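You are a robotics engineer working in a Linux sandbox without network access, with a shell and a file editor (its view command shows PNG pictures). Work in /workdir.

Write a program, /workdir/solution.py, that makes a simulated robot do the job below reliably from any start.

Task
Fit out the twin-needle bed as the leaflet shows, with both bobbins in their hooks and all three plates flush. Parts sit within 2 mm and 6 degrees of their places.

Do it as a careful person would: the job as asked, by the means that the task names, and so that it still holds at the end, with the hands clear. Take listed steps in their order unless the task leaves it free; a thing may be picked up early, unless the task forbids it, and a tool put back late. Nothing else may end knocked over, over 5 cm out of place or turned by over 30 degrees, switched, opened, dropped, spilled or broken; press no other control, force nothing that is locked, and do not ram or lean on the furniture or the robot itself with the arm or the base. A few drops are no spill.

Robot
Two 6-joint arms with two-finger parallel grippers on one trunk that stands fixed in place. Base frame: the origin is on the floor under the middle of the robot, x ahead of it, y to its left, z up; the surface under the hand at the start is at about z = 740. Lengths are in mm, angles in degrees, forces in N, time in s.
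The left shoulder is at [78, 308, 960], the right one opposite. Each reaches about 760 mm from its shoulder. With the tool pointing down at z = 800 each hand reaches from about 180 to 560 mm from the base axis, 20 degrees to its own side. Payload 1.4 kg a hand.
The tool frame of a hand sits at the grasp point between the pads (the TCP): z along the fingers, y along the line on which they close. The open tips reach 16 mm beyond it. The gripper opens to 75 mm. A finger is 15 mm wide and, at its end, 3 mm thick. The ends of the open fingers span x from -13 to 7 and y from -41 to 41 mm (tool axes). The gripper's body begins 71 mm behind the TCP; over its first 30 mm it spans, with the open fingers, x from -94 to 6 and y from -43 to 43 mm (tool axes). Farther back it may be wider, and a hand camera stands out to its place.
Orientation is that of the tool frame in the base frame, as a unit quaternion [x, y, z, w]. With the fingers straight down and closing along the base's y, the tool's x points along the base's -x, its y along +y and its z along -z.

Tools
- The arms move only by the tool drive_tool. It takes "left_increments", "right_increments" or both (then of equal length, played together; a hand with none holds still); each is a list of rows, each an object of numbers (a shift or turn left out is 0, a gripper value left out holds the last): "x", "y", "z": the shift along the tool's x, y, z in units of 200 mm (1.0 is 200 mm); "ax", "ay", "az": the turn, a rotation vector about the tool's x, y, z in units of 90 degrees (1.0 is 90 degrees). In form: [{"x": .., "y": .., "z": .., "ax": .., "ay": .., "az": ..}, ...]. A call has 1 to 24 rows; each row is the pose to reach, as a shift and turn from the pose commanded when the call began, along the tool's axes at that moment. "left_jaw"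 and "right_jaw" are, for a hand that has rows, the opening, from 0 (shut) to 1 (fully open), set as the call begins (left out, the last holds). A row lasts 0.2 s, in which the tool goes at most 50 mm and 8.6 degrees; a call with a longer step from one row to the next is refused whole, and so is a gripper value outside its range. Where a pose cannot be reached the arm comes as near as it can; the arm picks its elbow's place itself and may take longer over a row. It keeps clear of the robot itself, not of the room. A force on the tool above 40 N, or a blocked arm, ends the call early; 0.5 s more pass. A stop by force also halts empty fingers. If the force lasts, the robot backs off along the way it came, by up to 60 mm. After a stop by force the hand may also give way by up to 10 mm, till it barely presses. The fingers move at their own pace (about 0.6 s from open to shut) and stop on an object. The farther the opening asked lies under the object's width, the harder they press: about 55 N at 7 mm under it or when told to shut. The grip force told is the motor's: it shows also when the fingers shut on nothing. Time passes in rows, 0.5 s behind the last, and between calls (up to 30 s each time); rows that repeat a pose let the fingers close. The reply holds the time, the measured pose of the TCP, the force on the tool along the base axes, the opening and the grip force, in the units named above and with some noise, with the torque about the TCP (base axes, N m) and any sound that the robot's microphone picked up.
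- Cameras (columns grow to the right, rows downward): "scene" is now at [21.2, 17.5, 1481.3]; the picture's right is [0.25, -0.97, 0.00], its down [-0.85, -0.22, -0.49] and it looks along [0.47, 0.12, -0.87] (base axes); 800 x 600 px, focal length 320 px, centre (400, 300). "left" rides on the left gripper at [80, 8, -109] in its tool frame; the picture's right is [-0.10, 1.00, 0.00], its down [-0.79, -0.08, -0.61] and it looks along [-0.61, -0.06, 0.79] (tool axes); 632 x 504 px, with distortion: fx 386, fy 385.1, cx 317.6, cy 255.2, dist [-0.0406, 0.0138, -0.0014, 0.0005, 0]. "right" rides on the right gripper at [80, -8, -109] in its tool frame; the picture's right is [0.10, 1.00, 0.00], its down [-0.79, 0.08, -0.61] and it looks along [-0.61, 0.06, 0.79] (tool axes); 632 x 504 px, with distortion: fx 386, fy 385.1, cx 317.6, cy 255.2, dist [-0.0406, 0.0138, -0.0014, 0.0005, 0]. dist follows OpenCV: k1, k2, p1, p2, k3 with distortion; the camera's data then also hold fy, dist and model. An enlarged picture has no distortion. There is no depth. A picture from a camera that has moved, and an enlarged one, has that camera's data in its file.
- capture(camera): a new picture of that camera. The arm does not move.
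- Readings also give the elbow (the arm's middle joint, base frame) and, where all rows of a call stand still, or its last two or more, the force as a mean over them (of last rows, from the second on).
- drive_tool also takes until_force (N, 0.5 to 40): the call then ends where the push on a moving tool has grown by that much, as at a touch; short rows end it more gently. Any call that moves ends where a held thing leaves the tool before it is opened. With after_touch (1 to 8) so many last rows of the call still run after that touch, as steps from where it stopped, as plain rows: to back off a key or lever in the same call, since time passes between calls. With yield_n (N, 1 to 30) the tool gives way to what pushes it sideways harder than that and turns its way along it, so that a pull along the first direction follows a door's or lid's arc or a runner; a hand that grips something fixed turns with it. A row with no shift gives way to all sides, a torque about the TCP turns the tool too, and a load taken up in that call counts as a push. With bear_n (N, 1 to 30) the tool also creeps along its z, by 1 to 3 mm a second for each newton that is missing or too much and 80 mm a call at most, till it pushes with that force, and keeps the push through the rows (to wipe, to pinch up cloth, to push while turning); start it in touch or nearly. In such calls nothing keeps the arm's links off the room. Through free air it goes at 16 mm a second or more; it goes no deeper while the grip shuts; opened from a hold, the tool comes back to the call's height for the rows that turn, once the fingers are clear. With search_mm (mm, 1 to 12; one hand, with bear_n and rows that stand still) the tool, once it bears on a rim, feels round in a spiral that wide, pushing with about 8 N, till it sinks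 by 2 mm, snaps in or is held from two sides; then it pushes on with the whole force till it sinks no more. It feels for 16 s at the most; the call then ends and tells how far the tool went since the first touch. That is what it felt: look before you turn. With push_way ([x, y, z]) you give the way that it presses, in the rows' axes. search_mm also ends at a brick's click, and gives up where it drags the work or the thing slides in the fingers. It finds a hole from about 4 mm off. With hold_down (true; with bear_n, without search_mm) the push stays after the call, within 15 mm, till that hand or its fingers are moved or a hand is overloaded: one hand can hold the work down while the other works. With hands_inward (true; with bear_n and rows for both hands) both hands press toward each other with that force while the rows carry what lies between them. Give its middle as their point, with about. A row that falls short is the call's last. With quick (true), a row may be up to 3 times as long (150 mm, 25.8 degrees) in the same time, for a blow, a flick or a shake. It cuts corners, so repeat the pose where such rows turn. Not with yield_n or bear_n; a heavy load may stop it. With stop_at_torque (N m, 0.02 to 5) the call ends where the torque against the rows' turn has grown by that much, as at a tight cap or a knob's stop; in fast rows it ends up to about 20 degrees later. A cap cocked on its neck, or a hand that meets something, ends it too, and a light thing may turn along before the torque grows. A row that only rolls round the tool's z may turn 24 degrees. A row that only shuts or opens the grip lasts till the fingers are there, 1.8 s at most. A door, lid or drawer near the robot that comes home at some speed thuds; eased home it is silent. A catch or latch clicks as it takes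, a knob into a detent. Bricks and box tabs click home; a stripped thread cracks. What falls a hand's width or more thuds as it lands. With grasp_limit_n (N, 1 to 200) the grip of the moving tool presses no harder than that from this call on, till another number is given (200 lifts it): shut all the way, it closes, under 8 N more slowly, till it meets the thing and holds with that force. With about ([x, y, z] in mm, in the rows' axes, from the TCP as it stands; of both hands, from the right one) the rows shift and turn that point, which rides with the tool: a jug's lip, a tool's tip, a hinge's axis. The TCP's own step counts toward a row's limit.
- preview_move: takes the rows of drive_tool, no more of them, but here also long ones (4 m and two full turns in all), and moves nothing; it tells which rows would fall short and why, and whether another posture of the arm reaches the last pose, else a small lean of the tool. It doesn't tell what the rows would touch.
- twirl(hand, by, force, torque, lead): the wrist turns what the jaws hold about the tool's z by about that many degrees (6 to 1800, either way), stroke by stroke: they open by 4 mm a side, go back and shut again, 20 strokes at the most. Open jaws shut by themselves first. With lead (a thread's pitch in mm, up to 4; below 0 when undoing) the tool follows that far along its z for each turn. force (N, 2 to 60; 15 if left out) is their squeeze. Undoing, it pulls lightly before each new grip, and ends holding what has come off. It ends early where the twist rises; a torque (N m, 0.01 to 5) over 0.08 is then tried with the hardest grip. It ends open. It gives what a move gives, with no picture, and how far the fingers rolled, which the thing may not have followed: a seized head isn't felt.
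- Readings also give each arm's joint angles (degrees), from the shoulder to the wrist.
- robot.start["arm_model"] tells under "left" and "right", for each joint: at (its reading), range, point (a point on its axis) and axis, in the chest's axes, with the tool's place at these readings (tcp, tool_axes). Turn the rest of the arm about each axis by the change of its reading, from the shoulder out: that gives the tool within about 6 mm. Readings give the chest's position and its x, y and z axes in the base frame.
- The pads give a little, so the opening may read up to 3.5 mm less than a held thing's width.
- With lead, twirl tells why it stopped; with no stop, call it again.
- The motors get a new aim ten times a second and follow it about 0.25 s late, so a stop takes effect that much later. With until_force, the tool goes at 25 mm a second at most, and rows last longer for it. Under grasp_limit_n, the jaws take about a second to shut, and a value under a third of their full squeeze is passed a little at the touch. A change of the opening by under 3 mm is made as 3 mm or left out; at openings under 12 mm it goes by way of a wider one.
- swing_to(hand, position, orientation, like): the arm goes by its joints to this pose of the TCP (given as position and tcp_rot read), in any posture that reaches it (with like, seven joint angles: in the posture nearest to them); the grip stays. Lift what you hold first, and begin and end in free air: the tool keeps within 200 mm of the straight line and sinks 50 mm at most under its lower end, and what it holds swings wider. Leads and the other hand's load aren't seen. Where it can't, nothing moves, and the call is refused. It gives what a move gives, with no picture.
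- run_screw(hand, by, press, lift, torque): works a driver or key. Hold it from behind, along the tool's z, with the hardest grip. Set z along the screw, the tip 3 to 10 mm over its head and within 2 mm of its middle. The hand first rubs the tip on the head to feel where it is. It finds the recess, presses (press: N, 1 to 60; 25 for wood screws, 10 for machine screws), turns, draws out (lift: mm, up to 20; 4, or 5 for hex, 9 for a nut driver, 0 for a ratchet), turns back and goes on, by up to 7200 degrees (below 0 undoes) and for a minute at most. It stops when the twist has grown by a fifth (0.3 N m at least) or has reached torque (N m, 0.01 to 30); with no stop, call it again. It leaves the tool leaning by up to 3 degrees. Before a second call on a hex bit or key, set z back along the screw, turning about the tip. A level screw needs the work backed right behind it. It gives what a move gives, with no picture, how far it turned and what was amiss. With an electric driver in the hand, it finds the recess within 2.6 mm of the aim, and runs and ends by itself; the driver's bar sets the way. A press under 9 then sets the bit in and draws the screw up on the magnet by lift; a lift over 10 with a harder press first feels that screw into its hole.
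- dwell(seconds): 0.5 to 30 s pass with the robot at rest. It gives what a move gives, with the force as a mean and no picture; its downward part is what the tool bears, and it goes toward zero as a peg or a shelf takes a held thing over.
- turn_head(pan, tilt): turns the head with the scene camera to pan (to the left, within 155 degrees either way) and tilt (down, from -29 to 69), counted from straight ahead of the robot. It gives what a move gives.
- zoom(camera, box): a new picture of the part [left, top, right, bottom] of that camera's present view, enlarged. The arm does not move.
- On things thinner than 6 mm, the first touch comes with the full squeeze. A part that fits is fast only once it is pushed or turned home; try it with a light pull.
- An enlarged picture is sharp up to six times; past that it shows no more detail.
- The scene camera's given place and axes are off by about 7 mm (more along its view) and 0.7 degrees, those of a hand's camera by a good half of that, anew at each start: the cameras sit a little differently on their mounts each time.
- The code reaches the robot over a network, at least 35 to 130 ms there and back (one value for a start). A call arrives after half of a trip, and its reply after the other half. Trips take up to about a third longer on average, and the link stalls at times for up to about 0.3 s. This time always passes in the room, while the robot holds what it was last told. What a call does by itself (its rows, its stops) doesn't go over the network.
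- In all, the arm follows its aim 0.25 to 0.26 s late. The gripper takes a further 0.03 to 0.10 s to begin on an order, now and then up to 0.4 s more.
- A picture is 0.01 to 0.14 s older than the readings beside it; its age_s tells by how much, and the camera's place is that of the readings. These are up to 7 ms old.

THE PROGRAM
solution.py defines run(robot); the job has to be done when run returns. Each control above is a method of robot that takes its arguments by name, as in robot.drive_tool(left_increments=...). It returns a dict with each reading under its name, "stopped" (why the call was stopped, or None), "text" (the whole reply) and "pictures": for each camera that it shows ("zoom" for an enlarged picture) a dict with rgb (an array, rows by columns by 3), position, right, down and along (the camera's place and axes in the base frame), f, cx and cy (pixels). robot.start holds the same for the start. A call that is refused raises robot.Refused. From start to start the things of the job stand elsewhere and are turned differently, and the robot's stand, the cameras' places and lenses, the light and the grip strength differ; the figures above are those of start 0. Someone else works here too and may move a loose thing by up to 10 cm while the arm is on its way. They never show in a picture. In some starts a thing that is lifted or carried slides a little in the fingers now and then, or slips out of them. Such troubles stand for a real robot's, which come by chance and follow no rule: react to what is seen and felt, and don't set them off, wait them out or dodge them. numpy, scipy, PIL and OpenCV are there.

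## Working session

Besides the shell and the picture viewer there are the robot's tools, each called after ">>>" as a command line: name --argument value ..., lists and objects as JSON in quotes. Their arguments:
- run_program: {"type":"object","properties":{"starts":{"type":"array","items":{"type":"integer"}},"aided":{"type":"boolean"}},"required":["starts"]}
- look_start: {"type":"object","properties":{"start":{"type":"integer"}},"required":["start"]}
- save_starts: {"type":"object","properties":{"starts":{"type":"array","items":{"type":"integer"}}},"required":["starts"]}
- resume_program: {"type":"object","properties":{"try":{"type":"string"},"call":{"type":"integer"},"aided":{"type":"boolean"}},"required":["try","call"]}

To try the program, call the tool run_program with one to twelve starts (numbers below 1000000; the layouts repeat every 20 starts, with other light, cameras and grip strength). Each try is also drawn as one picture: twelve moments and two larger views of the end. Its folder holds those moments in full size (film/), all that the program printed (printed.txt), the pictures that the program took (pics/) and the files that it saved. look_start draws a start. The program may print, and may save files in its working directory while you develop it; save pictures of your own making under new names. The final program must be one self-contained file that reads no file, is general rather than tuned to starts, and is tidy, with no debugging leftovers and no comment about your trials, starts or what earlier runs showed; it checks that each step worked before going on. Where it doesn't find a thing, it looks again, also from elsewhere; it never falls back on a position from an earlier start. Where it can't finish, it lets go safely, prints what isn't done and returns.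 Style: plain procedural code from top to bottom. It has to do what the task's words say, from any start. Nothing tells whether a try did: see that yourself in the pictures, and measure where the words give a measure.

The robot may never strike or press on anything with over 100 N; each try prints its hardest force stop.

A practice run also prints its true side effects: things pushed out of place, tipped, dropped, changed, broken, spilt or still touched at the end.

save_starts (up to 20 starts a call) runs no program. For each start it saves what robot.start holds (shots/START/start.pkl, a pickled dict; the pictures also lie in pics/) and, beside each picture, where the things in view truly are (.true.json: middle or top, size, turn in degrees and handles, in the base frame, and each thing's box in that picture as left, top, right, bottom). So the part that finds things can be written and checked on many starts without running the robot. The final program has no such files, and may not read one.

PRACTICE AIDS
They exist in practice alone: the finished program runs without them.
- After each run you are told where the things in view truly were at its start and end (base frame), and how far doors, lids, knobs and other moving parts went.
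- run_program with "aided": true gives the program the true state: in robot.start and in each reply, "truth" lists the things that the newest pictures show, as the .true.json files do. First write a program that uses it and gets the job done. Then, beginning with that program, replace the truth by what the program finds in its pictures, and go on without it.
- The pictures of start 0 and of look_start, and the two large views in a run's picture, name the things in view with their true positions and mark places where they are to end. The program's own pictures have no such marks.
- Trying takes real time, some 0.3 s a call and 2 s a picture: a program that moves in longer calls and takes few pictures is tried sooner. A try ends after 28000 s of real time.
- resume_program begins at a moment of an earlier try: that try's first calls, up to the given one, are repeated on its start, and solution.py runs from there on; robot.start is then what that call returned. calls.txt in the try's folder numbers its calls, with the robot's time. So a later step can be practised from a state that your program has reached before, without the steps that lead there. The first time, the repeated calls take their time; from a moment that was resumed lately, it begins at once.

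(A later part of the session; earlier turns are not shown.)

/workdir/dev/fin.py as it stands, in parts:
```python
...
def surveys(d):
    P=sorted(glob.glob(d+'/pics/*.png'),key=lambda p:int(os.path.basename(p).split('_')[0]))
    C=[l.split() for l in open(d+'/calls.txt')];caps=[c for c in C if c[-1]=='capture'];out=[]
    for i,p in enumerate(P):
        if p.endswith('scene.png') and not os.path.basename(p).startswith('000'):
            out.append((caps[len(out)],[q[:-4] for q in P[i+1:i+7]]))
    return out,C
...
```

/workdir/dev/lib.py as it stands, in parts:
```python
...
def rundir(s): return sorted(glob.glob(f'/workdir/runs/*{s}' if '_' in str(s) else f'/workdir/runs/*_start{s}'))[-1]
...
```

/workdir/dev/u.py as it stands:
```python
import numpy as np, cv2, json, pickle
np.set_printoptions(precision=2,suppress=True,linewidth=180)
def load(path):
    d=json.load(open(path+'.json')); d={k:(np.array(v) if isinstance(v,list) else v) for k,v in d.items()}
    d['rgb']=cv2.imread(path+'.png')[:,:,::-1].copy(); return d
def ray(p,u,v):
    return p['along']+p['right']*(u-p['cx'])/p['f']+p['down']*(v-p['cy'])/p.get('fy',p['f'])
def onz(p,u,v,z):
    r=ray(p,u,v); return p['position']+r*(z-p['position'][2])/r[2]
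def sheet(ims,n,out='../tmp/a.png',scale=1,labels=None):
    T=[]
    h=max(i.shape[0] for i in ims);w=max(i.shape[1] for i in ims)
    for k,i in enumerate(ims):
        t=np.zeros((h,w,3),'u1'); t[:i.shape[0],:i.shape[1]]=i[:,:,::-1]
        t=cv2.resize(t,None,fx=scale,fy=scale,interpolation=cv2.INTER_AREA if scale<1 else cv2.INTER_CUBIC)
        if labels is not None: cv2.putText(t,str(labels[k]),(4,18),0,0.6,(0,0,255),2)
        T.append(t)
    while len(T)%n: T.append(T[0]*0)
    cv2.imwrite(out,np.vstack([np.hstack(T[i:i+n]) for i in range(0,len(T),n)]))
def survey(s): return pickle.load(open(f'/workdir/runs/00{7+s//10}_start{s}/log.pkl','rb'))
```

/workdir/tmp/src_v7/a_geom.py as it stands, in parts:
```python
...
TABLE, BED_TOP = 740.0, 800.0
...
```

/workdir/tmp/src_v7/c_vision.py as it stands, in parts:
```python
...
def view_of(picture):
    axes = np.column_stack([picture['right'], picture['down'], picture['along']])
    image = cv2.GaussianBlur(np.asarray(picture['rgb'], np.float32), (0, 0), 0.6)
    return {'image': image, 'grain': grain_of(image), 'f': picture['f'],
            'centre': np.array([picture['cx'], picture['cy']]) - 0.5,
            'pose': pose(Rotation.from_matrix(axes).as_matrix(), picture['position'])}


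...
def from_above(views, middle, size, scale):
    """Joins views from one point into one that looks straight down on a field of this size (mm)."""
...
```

>>> run_program --starts '[94,95,97,98,99,100,101,104,110,122,123,132]'

```text
start 94: the program ran to its end; ended at 622 s after 412 calls; force stops 0; side effects: none; picture: runs/037_start94/film.png
truly, at the start (base frame, mm): topstitch bobbin middle [483.0, -124.0, 762.0], turned -121.0 degrees; hook cover middle [427.0, 324.0, 765.0], turned 10.0 degrees; topstitch bobbin middle [534.0, -155.0, 762.0], turned -121.0 degrees; hook cover middle [525.0, 342.0, 765.0], turned 10.0 degrees; twin feed dog middle [432.0, -92.0, 762.0], turned -31.0 degrees; brass throat plate middle [338.0, 307.0, 759.0], turned 10.0 degrees; edge guide middle [377.0, -58.0, 758.0], turned -121.0 degrees; bobbin board middle [453.0, -105.0, 750.0], turned -121.0 degrees; plate board middle [437.0, 325.0, 748.0], turned -80.0 degrees
truly, at the end (base frame, mm): hook cover middle [550.0, 59.0, 804.0], turned -90.0 degrees; hook cover middle [550.0, 161.0, 804.0], turned 90.0 degrees; twin feed dog middle [550.0, 110.0, 794.0], turned 90.0 degrees; brass throat plate middle [550.0, 110.0, 798.0], turned -90.0 degrees; edge guide middle [491.0, 61.0, 809.0], turned -90.0 degrees; plate board middle [437.0, 325.0, 748.0], turned -80.0 degrees; tension disc middle [550.0, -515.0, 759.0], turned -90.0 degrees; tension disc middle [610.0, -515.0, 759.0], turned -90.0 degrees; disc board middle [610.0, -575.0, 750.0], turned -90.0 degrees; bobbin board middle [453.0, -105.0, 750.0], turned -121.0 degrees; felt washer middle [670.0, -515.0, 759.0], turned -90.0 degrees
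truly, parts that move: blue kit box lid flap turns from 90 (shut) to 0 (open) degrees: 0 at the start, 0 to 0 on the way, 0 at the end
The bed is fitted out.

start 95: the program ran to its end; ended at 530 s after 379 calls; force stops 0; side effects: none; picture: runs/037_start95/film.png
truly, at the start (base frame, mm): topstitch bobbin middle [439.0, -101.0, 762.0], turned -124.0 degrees; hook cover middle [367.0, 279.0, 765.0], turned 12.0 degrees; topstitch bobbin middle [489.0, -134.0, 762.0], turned -124.0 degrees; hook cover middle [465.0, 300.0, 765.0], turned 12.0 degrees; twin feed dog middle [389.0, -68.0, 762.0], turned -34.0 degrees; brass throat plate middle [279.0, 260.0, 759.0], turned 12.0 degrees; edge guide middle [335.0, -31.0, 758.0], turned -124.0 degrees; bobbin board middle [410.0, -82.0, 750.0], turned -124.0 degrees; plate board middle [377.0, 281.0, 748.0], turned -78.0 degrees; tension disc middle [550.0, -515.0, 759.0], turned -90.0 degrees
truly, at the end (base frame, mm): topstitch bobbin middle [550.0, 162.0, 787.0], turned -50.0 degrees; hook cover middle [550.0, 59.0, 804.0], turned 90.0 degrees; topstitch bobbin middle [550.0, 58.0, 787.0], turned -102.0 degrees; hook cover middle [550.0, 160.0, 804.0], turned 90.0 degrees; twin feed dog middle [550.0, 110.0, 794.0], turned 90.0 degrees; brass throat plate middle [550.0, 110.0, 798.0], turned 90.0 degrees; edge guide middle [491.0, 61.0, 809.0], turned -90.0 degrees; plate board middle [377.0, 281.0, 748.0], turned -78.0 degrees; tension disc middle [550.0, -515.0, 759.0], turned -90.0 degrees; tension disc middle [610.0, -515.0, 759.0], turned -90.0 degrees; disc board middle [610.0, -575.0, 750.0], turned -90.0 degrees; bobbin board middle [410.0, -81.0, 750.0], turned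 -124.0 degrees; felt washer middle [670.0, -515.0, 759.0], turned -90.0 degrees
truly, parts that move: blue kit box lid flap turns from 90 (shut) to 0 (open) degrees: 0 at the start, 0 to 0 on the way, 0 at the end
The bed is fitted out.

start 97: the program ran to its end; ended at 766 s after 521 calls; force stops 0; side effects: none; picture: runs/037_start97/film.png
truly, at the start (base frame, mm): topstitch bobbin middle [525.0, -214.0, 762.0], turned -108.0 degrees; hook cover middle [389.0, 238.0, 765.0], turned 15.0 degrees; topstitch bobbin middle [582.0, -232.0, 762.0], turned -108.0 degrees; hook cover middle [485.0, 265.0, 765.0], turned 15.0 degrees; twin feed dog middle [468.0, -195.0, 762.0], turned -18.0 degrees; brass throat plate middle [302.0, 214.0, 759.0], turned 15.0 degrees; edge guide middle [406.0, -174.0, 758.0], turned -108.0 degrees; bobbin board middle [492.0, -203.0, 750.0], turned -108.0 degrees; plate board middle [398.0, 241.0, 748.0], turned -75.0 degrees
truly, at the end (base frame, mm): topstitch bobbin middle [550.0, 112.0, 787.0], turned -35.0 degrees; hook cover middle [550.0, 9.0, 804.0], turned 90.0 degrees; hook cover middle [550.0, 110.0, 804.0], turned 90.0 degrees; twin feed dog middle [550.0, 60.0, 794.0], turned 90.0 degrees; brass throat plate middle [550.0, 60.0, 798.0], turned 90.0 degrees; edge guide middle [491.0, 10.0, 809.0], turned -91.0 degrees; plate board middle [398.0, 241.0, 748.0], turned -75.0 degrees; tension disc middle [550.0, -565.0, 759.0], turned -90.0 degrees; bobbin board middle [492.0, -203.0, 750.0], turned -108.0 degrees; tension disc middle [610.0, -565.0, 759.0], turned -90.0 degrees; disc board middle [610.0, -625.0, 750.0], turned -90.0 degrees; felt washer middle [670.0, -565.0,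 759.0], turned -90.0 degrees
truly, parts that move: blue kit box lid flap turns from 90 (shut) to 0 (open) degrees: 0 at the start, 0 to 0 on the way, 0 at the end
The bed is fitted out.

start 98: the program ran to its end; ended at 533 s after 378 calls; force stops 0; side effects: none; picture: runs/037_start98/film.png
truly, at the start (base frame, mm): topstitch bobbin middle [423.0, -68.0, 762.0], turned -113.0 degrees; hook cover middle [423.0, 412.0, 765.0], turned 4.0 degrees; topstitch bobbin middle [479.0, -91.0, 762.0], turned -113.0 degrees; hook cover middle [523.0, 419.0, 765.0], turned 4.0 degrees; twin feed dog middle [368.0, -45.0, 762.0], turned -23.0 degrees; brass throat plate middle [333.0, 406.0, 759.0], turned 4.0 degrees; edge guide middle [308.0, -19.0, 758.0], turned -113.0 degrees; bobbin board middle [391.0, -54.0, 750.0], turned -113.0 degrees; plate board middle [433.0, 413.0, 748.0], turned -86.0 degrees
truly, at the end (base frame, mm): topstitch bobbin middle [549.0, 212.0, 787.0], turned -76.0 degrees; hook cover middle [550.0, 109.0, 804.0], turned -90.0 degrees; topstitch bobbin middle [550.0, 109.0, 787.0], turned -97.0 degrees; hook cover middle [550.0, 211.0, 804.0], turned -90.0 degrees; twin feed dog middle [550.0, 160.0, 794.0], turned 90.0 degrees; brass throat plate middle [550.0, 160.0, 798.0], turned -90.0 degrees; edge guide middle [491.0, 111.0, 809.0], turned -90.0 degrees; plate board middle [433.0, 413.0, 748.0], turned -86.0 degrees; tension disc middle [550.0, -465.0, 759.0], turned -90.0 degrees; tension disc middle [610.0, -465.0, 759.0], turned -90.0 degrees; disc board middle [610.0, -525.0, 750.0], turned -90.0 degrees; felt washer middle [670.0, -465.0, 759.0], turned -90.0 degrees
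truly, parts that move: blue kit box lid flap turns from 90 (shut) to 0 (open) degrees: 0 at the start, 0 to 0 on the way, 0 at the end
The bed is fitted out.

start 99: the program ran to its end; ended at 576 s after 387 calls; force stops 0; side effects: none; picture: runs/037_start99/film.png
truly, at the start (base frame, mm): topstitch bobbin middle [485.0, -241.0, 762.0], turned -82.0 degrees; hook cover middle [426.0, 276.0, 765.0], turned -1.0 degrees; topstitch bobbin middle [545.0, -233.0, 762.0], turned -82.0 degrees; hook cover middle [525.0, 274.0, 765.0], turned -1.0 degrees; twin feed dog middle [426.0, -249.0, 762.0], turned 8.0 degrees; brass throat plate middle [336.0, 278.0, 759.0], turned -1.0 degrees; edge guide middle [361.0, -257.0, 758.0], turned -82.0 degrees; plate board middle [435.0, 276.0, 748.0], turned -91.0 degrees; bobbin board middle [451.0, -245.0, 750.0], turned -82.0 degrees; tension disc middle [550.0, -615.0, 759.0], turned -90.0 degrees
truly, at the end (base frame, mm): hook cover middle [550.0, -40.0, 804.0], turned -90.0 degrees; hook cover middle [550.0, 61.0, 804.0], turned -90.0 degrees; twin feed dog middle [550.0, 10.0, 794.0], turned 89.0 degrees; brass throat plate middle [550.0, 10.0, 798.0], turned 90.0 degrees; edge guide middle [491.0, -39.0, 809.0], turned -89.0 degrees; plate board middle [435.0, 276.0, 748.0], turned -91.0 degrees; bobbin board middle [451.0, -246.0, 750.0], turned -83.0 degrees; tension disc middle [550.0, -615.0, 759.0], turned -90.0 degrees; tension disc middle [610.0, -615.0, 759.0], turned -90.0 degrees; disc board middle [610.0, -675.0, 750.0], turned -90.0 degrees; felt washer middle [670.0, -615.0, 759.0], turned -90.0 degrees
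truly, parts that move: blue kit box lid flap turns from 90 (shut) to 0 (open) degrees: 0 at the start, 0 to 0 on the way, 0 at the end
The bed is fitted out.

start 100: the program ran to its end; ended at 598 s after 395 calls; force stops 0; side effects: none; picture: runs/037_start100/film.png
truly, at the start (base frame, mm): topstitch bobbin middle [446.0, -135.0, 762.0], turned -98.0 degrees; hook cover middle [406.0, 342.0, 765.0], turned 3.0 degrees; topstitch bobbin middle [506.0, -142.0, 762.0], turned -98.0 degrees; hook cover middle [506.0, 347.0, 765.0], turned 3.0 degrees; twin feed dog middle [387.0, -127.0, 762.0], turned -8.0 degrees; brass throat plate middle [316.0, 338.0, 759.0], turned 3.0 degrees; edge guide middle [322.0, -117.0, 758.0], turned -98.0 degrees; bobbin board middle [411.0, -130.0, 750.0], turned -98.0 degrees; plate board middle [416.0, 343.0, 748.0], turned -87.0 degrees; tension disc middle [550.0, -515.0, 759.0], turned -90.0 degrees
truly, at the end (base frame, mm): hook cover middle [550.0, 161.0, 804.0], turned -90.0 degrees; hook cover middle [550.0, 59.0, 804.0], turned -90.0 degrees; twin feed dog middle [550.0, 110.0, 794.0], turned 90.0 degrees; brass throat plate middle [550.0, 110.0, 798.0], turned -90.0 degrees; edge guide middle [491.0, 60.0, 809.0], turned -90.0 degrees; plate board middle [416.0, 343.0, 748.0], turned -87.0 degrees; tension disc middle [550.0, -515.0, 759.0], turned -90.0 degrees; tension disc middle [610.0, -515.0, 759.0], turned -90.0 degrees; disc board middle [610.0, -575.0, 750.0], turned -90.0 degrees; bobbin board middle [411.0, -130.0, 750.0], turned -98.0 degrees; felt washer middle [670.0, -515.0, 759.0], turned -90.0 degrees
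truly, parts that move: blue kit box lid flap turns from 90 (shut) to 0 (open) degrees: 0 at the start, 0 to 0 on the way, 0 at the end
The bed is fitted out.

start 101: the program ran to its end; ended at 669 s after 442 calls; force stops 0; side effects: none; picture: runs/037_start101/film.png
truly, at the start (base frame, mm): topstitch bobbin middle [497.0, -155.0, 762.0], turned -104.0 degrees; hook cover middle [465.0, 282.0, 765.0], turned -1.0 degrees; topstitch bobbin middle [555.0, -170.0, 762.0], turned -104.0 degrees; hook cover middle [565.0, 280.0, 765.0], turned -1.0 degrees; twin feed dog middle [439.0, -140.0, 762.0], turned -14.0 degrees; brass throat plate middle [375.0, 284.0, 759.0], turned -1.0 degrees; edge guide middle [376.0, -124.0, 758.0], turned -104.0 degrees; bobbin board middle [463.0, -146.0, 750.0], turned -104.0 degrees; plate board middle [475.0, 282.0, 748.0], turned -91.0 degrees
truly, at the end (base frame, mm): hook cover middle [550.0, 9.0, 804.0], turned -90.0 degrees; hook cover middle [550.0, 110.0, 804.0], turned 90.0 degrees; twin feed dog middle [550.0, 60.0, 794.0], turned 90.0 degrees; brass throat plate middle [550.0, 60.0, 798.0], turned -90.0 degrees; edge guide middle [491.0, 10.0, 809.0], turned -91.0 degrees; plate board middle [475.0, 282.0, 748.0], turned -91.0 degrees; tension disc middle [550.0, -565.0, 759.0], turned -90.0 degrees; bobbin board middle [463.0, -147.0, 750.0], turned -104.0 degrees; tension disc middle [610.0, -565.0, 759.0], turned -90.0 degrees; disc board middle [610.0, -625.0, 750.0], turned -90.0 degrees
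truly, parts that move: blue kit box lid flap turns from 90 (shut) to 0 (open) degrees: 0 at the start, 0 to 0 on the way, 0 at the end
The bed is fitted out.

start 104: the program ran to its end; ended at 757 s after 538 calls; force stops 0; side effects: none; picture: runs/037_start104/film.png
truly, at the start (base frame, mm): topstitch bobbin middle [542.0, -147.0, 762.0], turned -112.0 degrees; hook cover middle [363.0, 270.0, 765.0], turned 22.0 degrees; topstitch bobbin middle [597.0, -169.0, 762.0], turned -112.0 degrees; hook cover middle [456.0, 307.0, 765.0], turned 22.0 degrees; twin feed dog middle [486.0, -124.0, 762.0], turned -22.0 degrees; brass throat plate middle [279.0, 237.0, 759.0], turned 22.0 degrees; edge guide middle [426.0, -100.0, 758.0], turned -112.0 degrees; bobbin board middle [509.0, -134.0, 750.0], turned -112.0 degrees; plate board middle [372.0, 274.0, 748.0], turned -68.0 degrees; tension disc middle [550.0, -515.0, 759.0], turned -90.0 degrees
truly, at the end (base frame, mm): hook cover middle [550.0, 59.0, 804.0], turned 90.0 degrees; hook cover middle [550.0, 160.0, 804.0], turned 90.0 degrees; twin feed dog middle [550.0, 110.0, 794.0], turned 90.0 degrees; brass throat plate middle [550.0, 110.0, 798.0], turned 90.0 degrees; edge guide middle [491.0, 61.0, 809.0], turned -90.0 degrees; plate board middle [372.0, 274.0, 748.0], turned -68.0 degrees; tension disc middle [550.0, -515.0, 759.0], turned -90.0 degrees; tension disc middle [610.0, -515.0, 759.0], turned -90.0 degrees; bobbin board middle [509.0, -134.0, 750.0], turned -112.0 degrees; disc board middle [610.0, -575.0, 750.0], turned -90.0 degrees; felt washer middle [670.0, -515.0, 759.0], turned -90.0 degrees
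truly, parts that move: blue kit box lid flap turns from 90 (shut) to 0 (open) degrees: 0 at the start, 0 to 0 on the way, 0 at the end
The bed is fitted out.

start 110: the program ran to its end; ended at 651 s after 442 calls; force stops 0; side effects: none; picture: runs/037_start110/film.png
truly, at the start (base frame, mm): topstitch bobbin middle [556.0, -237.0, 762.0], turned -111.0 degrees; hook cover middle [411.0, 286.0, 765.0], turned -3.0 degrees; topstitch bobbin middle [612.0, -258.0, 762.0], turned -111.0 degrees; hook cover middle [511.0, 281.0, 765.0], turned -3.0 degrees; twin feed dog middle [500.0, -215.0, 762.0], turned -21.0 degrees; brass throat plate middle [321.0, 291.0, 759.0], turned -3.0 degrees; edge guide middle [439.0, -191.0, 758.0], turned -111.0 degrees; plate board middle [421.0, 285.0, 748.0], turned -93.0 degrees; bobbin board middle [523.0, -224.0, 750.0], turned -111.0 degrees
truly, at the end (base frame, mm): hook cover middle [600.0, 9.0, 804.0], turned 90.0 degrees; hook cover middle [600.0, 111.0, 804.0], turned 90.0 degrees; twin feed dog middle [600.0, 61.0, 794.0], turned 90.0 degrees; brass throat plate middle [600.0, 60.0, 798.0], turned 90.0 degrees; edge guide middle [541.0, 10.0, 809.0], turned -90.0 degrees; plate board middle [421.0, 285.0, 748.0], turned -93.0 degrees; bobbin board middle [523.0, -224.0, 750.0], turned -111.0 degrees; tension disc middle [600.0, -565.0, 759.0], turned -90.0 degrees; tension disc middle [660.0, -565.0, 759.0], turned -90.0 degrees
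truly, parts that move: blue kit box lid flap turns from 90 (shut) to 0 (open) degrees: 0 at the start, 0 to 0 on the way, 0 at the end
The bed is fitted out.

start 122: the program ran to its end; ended at 653 s after 437 calls; force stops 0; side effects: none; picture: runs/037_start122/film.png
truly, at the start (base frame, mm): topstitch bobbin middle [460.0, -176.0, 762.0], turned -109.0 degrees; hook cover middle [427.0, 312.0, 765.0], turned -6.0 degrees; topstitch bobbin middle [516.0, -196.0, 762.0], turned -109.0 degrees; hook cover middle [526.0, 301.0, 765.0], turned -6.0 degrees; twin feed dog middle [403.0, -157.0, 762.0], turned -19.0 degrees; brass throat plate middle [337.0, 322.0, 759.0], turned -6.0 degrees; edge guide middle [342.0, -135.0, 758.0], turned -109.0 degrees; bobbin board middle [427.0, -165.0, 750.0], turned -109.0 degrees; plate board middle [436.0, 311.0, 748.0], turned -96.0 degrees
truly, at the end (base frame, mm): topstitch bobbin middle [600.0, 8.0, 787.0], turned -63.0 degrees; hook cover middle [600.0, 9.0, 804.0], turned -90.0 degrees; topstitch bobbin middle [600.0, 112.0, 787.0], turned -36.0 degrees; hook cover middle [600.0, 111.0, 804.0], turned -90.0 degrees; twin feed dog middle [600.0, 60.0, 794.0], turned 89.0 degrees; brass throat plate middle [600.0, 60.0, 798.0], turned -90.0 degrees; edge guide middle [541.0, 11.0, 809.0], turned -90.0 degrees; plate board middle [436.0, 311.0, 748.0], turned -96.0 degrees; bobbin board middle [427.0, -165.0, 750.0], turned -109.0 degrees; tension disc middle [600.0, -565.0, 759.0], turned -90.0 degrees; tension disc middle [660.0, -565.0, 759.0], turned -90.0 degrees
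truly, parts that move: blue kit box lid flap turns from 90 (shut) to 0 (open) degrees: 0 at the start, 0 to 0 on the way, 0 at the end
The bed is fitted out.

start 123: the program ran to its end; ended at 895 s after 602 calls; force stops 0; side effects: none; picture: runs/037_start123/film.png
truly, at the start (base frame, mm): topstitch bobbin middle [539.0, -195.0, 762.0], turned -56.0 degrees; hook cover middle [444.0, 233.0, 765.0], turned 17.0 degrees; topstitch bobbin middle [588.0, -161.0, 762.0], turned -56.0 degrees; hook cover middle [540.0, 262.0, 765.0], turned 17.0 degrees; twin feed dog middle [489.0, -228.0, 762.0], turned 34.0 degrees; brass throat plate middle [358.0, 206.0, 759.0], turned 17.0 degrees; edge guide middle [435.0, -264.0, 758.0], turned -56.0 degrees; bobbin board middle [510.0, -214.0, 750.0], turned -56.0 degrees; plate board middle [454.0, 235.0, 748.0], turned -73.0 degrees
truly, at the end (base frame, mm): hook cover middle [600.0, 9.0, 804.0], turned 90.0 degrees; hook cover middle [600.0, 111.0, 804.0], turned 90.0 degrees; twin feed dog middle [600.0, 61.0, 794.0], turned 90.0 degrees; brass throat plate middle [600.0, 60.0, 798.0], turned 90.0 degrees; edge guide middle [541.0, 11.0, 809.0], turned -90.0 degrees; plate board middle [454.0, 235.0, 748.0], turned -73.0 degrees; bobbin board middle [509.0, -214.0, 750.0], turned -56.0 degrees; tension disc middle [600.0, -565.0, 759.0], turned -90.0 degrees; tension disc middle [660.0, -565.0, 759.0], turned -90.0 degrees; disc board middle [660.0, -625.0, 750.0], turned -90.0 degrees
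truly, parts that move: blue kit box lid flap turns from 90 (shut) to 0 (open) degrees: 0 at the start, 0 to 0 on the way, 0 at the end
The bed is fitted out.

start 132: the program ran to its end; ended at 777 s after 500 calls; force stops 0; side effects: none; picture: runs/037_start132/film.png
truly, at the start (base frame, mm): topstitch bobbin middle [570.0, -271.0, 762.0], turned -76.0 degrees; hook cover middle [482.0, 223.0, 765.0], turned 2.0 degrees; topstitch bobbin middle [629.0, -257.0, 762.0], turned -76.0 degrees; hook cover middle [581.0, 227.0, 765.0], turned 2.0 degrees; twin feed dog middle [512.0, -286.0, 762.0], turned 14.0 degrees; brass throat plate middle [392.0, 220.0, 759.0], turned 2.0 degrees; edge guide middle [449.0, -301.0, 758.0], turned -76.0 degrees; plate board middle [492.0, 223.0, 748.0], turned -88.0 degrees; bobbin board middle [536.0, -280.0, 750.0], turned -76.0 degrees
truly, at the end (base frame, mm): hook cover middle [600.0, -40.0, 804.0], turned -90.0 degrees; hook cover middle [600.0, 60.0, 804.0], turned -90.0 degrees; twin feed dog middle [600.0, 10.0, 794.0], turned 90.0 degrees; brass throat plate middle [600.0, 10.0, 798.0], turned 90.0 degrees; edge guide middle [541.0, -40.0, 809.0], turned -89.0 degrees; bobbin board middle [536.0, -280.0, 750.0], turned -76.0 degrees; plate board middle [492.0, 223.0, 748.0], turned -88.0 degrees; tension disc middle [600.0, -615.0, 759.0], turned -90.0 degrees; tension disc middle [660.0, -615.0, 759.0], turned -90.0 degrees
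truly, parts that move: blue kit box lid flap turns from 90 (shut) to 0 (open) degrees: 0 at the start, 0 to 0 on the way, 0 at the end
The bed is fitted out.
```

```bash
cd /workdir/dev && python fin.py 94:550:110 95:550:110 97:550:60 98:550:160 99:550:10 100:550:110 101:550:60 104:550:110 110:600:60 122:600:60 123:600:60 132:600:10
```

```text
94 surveys at [8, 26, 74, 125, 190, 245, 306, 360, 406] | call 245 sup 0.72 [ 0.   0.3 -0. ] tilt 1.0 sup 0.67 [ 0.3 -0.4 -0. ] tilt 1.0
95 surveys at [8, 26, 77, 126, 170, 214, 270, 334, 373] | call 214 sup 0.75 [ 0.1  0.5 -0. ] tilt 0.7 sup 0.67 [ 0.3  0.6 -0. ] tilt 0.6
97 surveys at [8, 26, 90, 140, 172, 220, 255, 298, 383, 404, 459, 515] | call 298 sup 0.74 [ 0.1  0.2 -0.1] tilt 0.4 sup 0.67 [ 0.1  0.5 -0. ] tilt 0.1
98 surveys at [8, 26, 70, 123, 171, 225, 274, 327, 372] | call 225 sup 0.77 [ 0.1  0.5 -0. ] tilt 0.8 sup 0.71 [ 0.3  0.4 -0. ] tilt 0.8
99 surveys at [8, 26, 61, 112, 153, 199, 264, 325, 381] | call 199 sup 0.70 [ 0.1 -0.2 -0.1] tilt 0.6 sup 0.70 [ 0.   0.1 -0.1] tilt 0.4
100 surveys at [8, 26, 73, 148, 196, 250, 297, 344, 389] | call 250 sup 0.78 [ 0.3  0.2 -0. ] tilt 0.4 sup 0.72 [ 0.2 -0.4 -0.1] tilt 0.5
101 surveys at [8, 26, 91, 157, 221, 280, 334, 388, 436] | call 280 sup 0.72 [ 0.2 -0.2 -0.1] tilt 0.8 sup 0.66 [ 0.2 -0.5 -0. ] tilt 0.5
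104 surveys at [8, 26, 47, 59, 143, 253, 310, 357, 443, 496, 532] | call 357 sup 0.79 [ 0.2  0.4 -0.1] tilt 0.2 sup 0.72 [-0.1 -0.1 -0.1] tilt 0.3
110 surveys at [8, 26, 102, 150, 182, 257, 299, 345, 390, 436] | call 299 sup 0.75 [ 0.4 -0.3 -0. ] tilt 0.4 sup 0.71 [ 0.2  0.2 -0. ] tilt 0.7
122 surveys at [8, 26, 91, 166, 237, 280, 327, 385, 431] | call 280 sup 0.79 [ 0.2  0.  -0. ] tilt 0.6 sup 0.75 [ 0.3  0.3 -0. ] tilt 0.2
123 surveys at [8, 26, 100, 171, 236, 258, 310, 427, 493, 551, 596] | call 427 sup 0.66 [ 0.5  0.8 -0. ] tilt 0.7 sup 0.57 [1.2 0.4 0. ] tilt 1.1
132 surveys at [8, 26, 84, 139, 183, 232, 342, 426, 451, 494] | call 232 sup 0.67 [ 0.2  0.6 -0. ] tilt 0.3 sup 0.64 [ 0.2  0.5 -0.1] tilt 0.2
```

View /workdir/tmp/a.png

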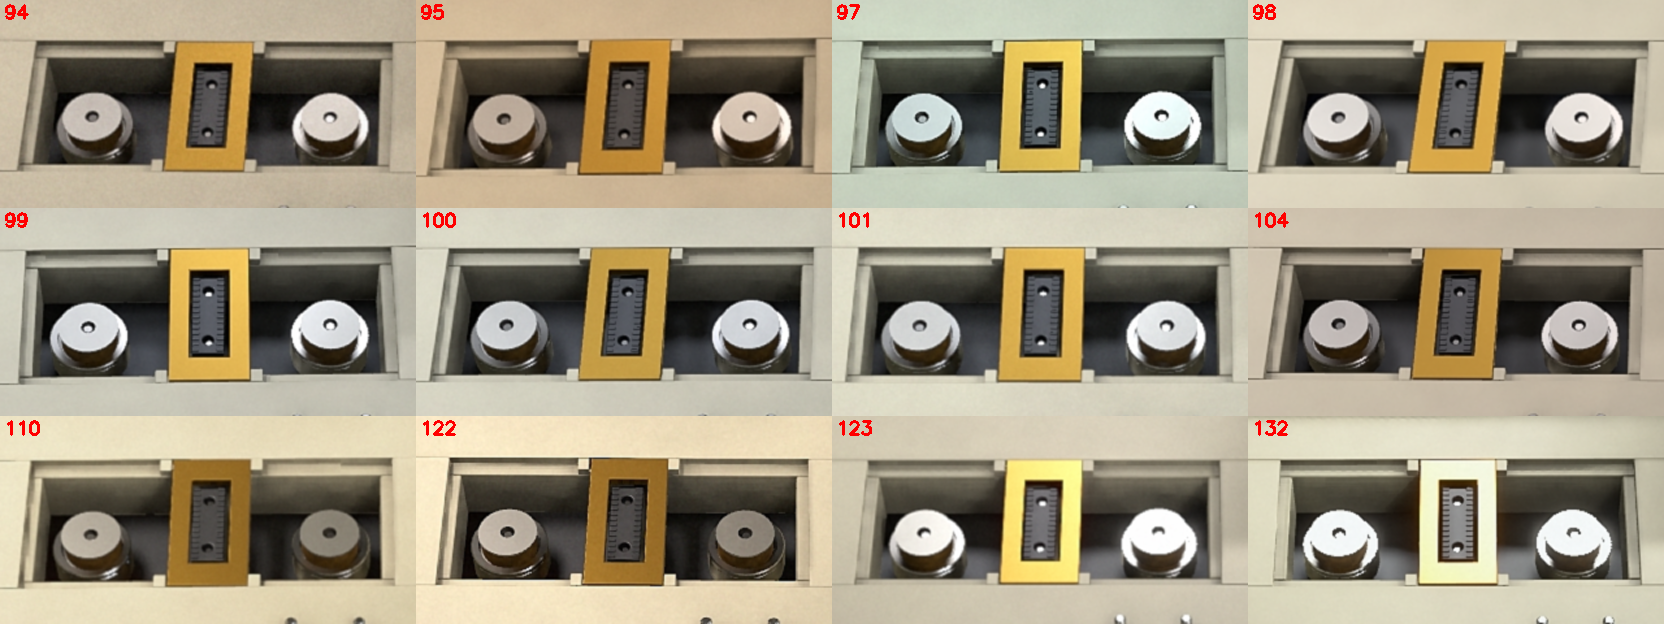

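```bash
cd /workdir && cat dev/fin.py; for s in 97 104 110 123 132; do echo == $s; grep -n -i "stop\|left the\|leaves\|slip\|thud" runs/037_start$s/calls.txt | head; done; head -30 runs/037_start97/calls.txt; ls runs/037_start97
```

```text
from lib import *
from u import load
import sys,os
def surveys(d):
    P=sorted(glob.glob(d+'/pics/*.png'),key=lambda p:int(os.path.basename(p).split('_')[0]))
    C=[l.split() for l in open(d+'/calls.txt')];caps=[c for c in C if c[-1]=='capture'];out=[]
    for i,p in enumerate(P):
        if p.endswith('scene.png') and not os.path.basename(p).startswith('000'):
            out.append((caps[len(out)],[q[:-4] for q in P[i+1:i+7]]))
    return out,C
if __name__=='__main__':
    ims=[];L=[]
    for a in sys.argv[1:]:
        s,bx,by=a.split(':');d=rundir(s);S,C=surveys(d);bed=level([float(bx),float(by),BED_TOP]);keep=None
        for c,Zs in S[1:]:
            v=view_of(load(Zs[4]));sup,b=locate(v,BED,bed,[8,8,8,1,1,1],count=100);sup,b=locate(v,BED,b,[2,2,2,.5,.5,.5])
            bl=[(BED['solids'],b,0)];r=[]
            for n in('left bobbin','right bobbin'):
                seat=b@STEPS[n][1];q,f=locate(v,BOBBIN,seat,[3,3,.5,2,2,1],bl);r.append((q,(f-seat)[:3,3],tilt_of(inverse(seat)@f)))
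            if min(r[0][0],r[1][0])>.33: keep=(c,r,v,b)
        c,r,v,b=keep;u,w=project(v,b[:3,3]).astype(int);im=np.pad(v['image'],((200,200),(200,200),(0,0)));ims.append(im[w+200-80:w+200+80,u+200-160:u+200+160].astype('u1'));L.append(s)
        print(s,'surveys at',[int(c[0]) for c,_ in S],'| call',c[0],' '.join('sup %.2f %s tilt %.1f'%(q,e.round(1),t) for q,e,t in r),flush=True)
    sheet(ims,4,labels=L,scale=1.3)
== 97
== 104
== 110
== 123
== 132
1 0.8 s swing_to
2 1.6 s swing_to
3 2.7 s turn_head
4 6.9 s drive_tool
5 7.6 s swing_to
6 10.2 s drive_tool
7 11.0 s swing_to
8 11.0 s capture
9 11.1 s zoom
10 11.2 s zoom
11 11.3 s zoom
12 11.3 s zoom
13 11.4 s zoom
14 11.5 s zoom
15 18.8 s drive_tool
16 18.8 s zoom
17 19.0 s zoom
18 24.9 s drive_tool
19 25.7 s swing_to
20 31.1 s drive_tool
21 32.0 s drive_tool
22 32.1 s zoom
23 32.2 s zoom
24 38.7 s drive_tool
25 39.4 s swing_to
26 39.5 s capture
27 39.5 s zoom
28 39.6 s zoom
29 39.7 s zoom
30 39.8 s zoom
calls.txt
film
film.png
pics
printed.txt
solution.py
```

```bash
cd /workdir/dev && cat > ex.py <<'E'
from lib import *
from u import load
from fin import surveys
import sys
ims=[];L=[]
for a in sys.argv[1:]:
    s,*calls=a.split(':');d=rundir(s);S,C=surveys(d)
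    seq=''.join({'drive_tool':'d','zoom':'z','swing_to':'s','capture':'C','turn_head':'h'}[c[-1]] for c in C)
    for c,Zs in S:
        if c[0] in calls:
            v=from_above([view_of(load(z)) for z in Zs],[480,75,TABLE],[600,1150],0.7)
            ims.append(v['image'].clip(0,255).astype('u1')[:,60:760]);L.append(s+' c'+c[0]);k=int(c[0]);print(s,k,seq[max(0,k-45):k])
sheet(ims,3,labels=L,scale=0.85)
E
python ex.py 97:172:220:255:404 104:47:59 110:182 123:258:310 132:451 123:427 97:383
```

```text
97 172 dzzdzzddzzdsCzzzzzzdzdzdddzdzdddddddddsddzdsC
97 220 zzzdzdzdzddddzdzdzdddzzdddddddzzdzzdzzddzzdsC
97 255 dzzddzzdsCzzzzzzdzdzdddddddddzddddzddzdddsdsC
97 404 ddddzzdddzzddddzzddzzdsCzzzzzzdzdzddzdzddsdsC
104 47 hdsdsCzzzzzzdzzdsddzzdsCzzzzzzdzdzddzdzddsdsC
104 59 dzzdsddzzdsCzzzzzzdzdzddzdzddsdsCzzzzzzddzdsC
110 182 zzddzzddzzdsCzzzzzzdzdzdddzdzdddddddddsddzdsC
123 258 ddddddzzdddzzdzzddzzdsCzzzzzzdzdzdzddzdsdddsC
123 310 zdzdzdzddddzddzddddddddzdzdddddddddzddzddsdsC
132 451 dddddzzddddzzddzzdsCzzzzzzdzdzddddzdzdzddsdsC
123 427 ddddzzddddddddzzddddddddzzddddzzddddzzddzzdsC
97 383 dddzzdddddddddzzdddddddddzzdddzzddddzzddzzdsC
```

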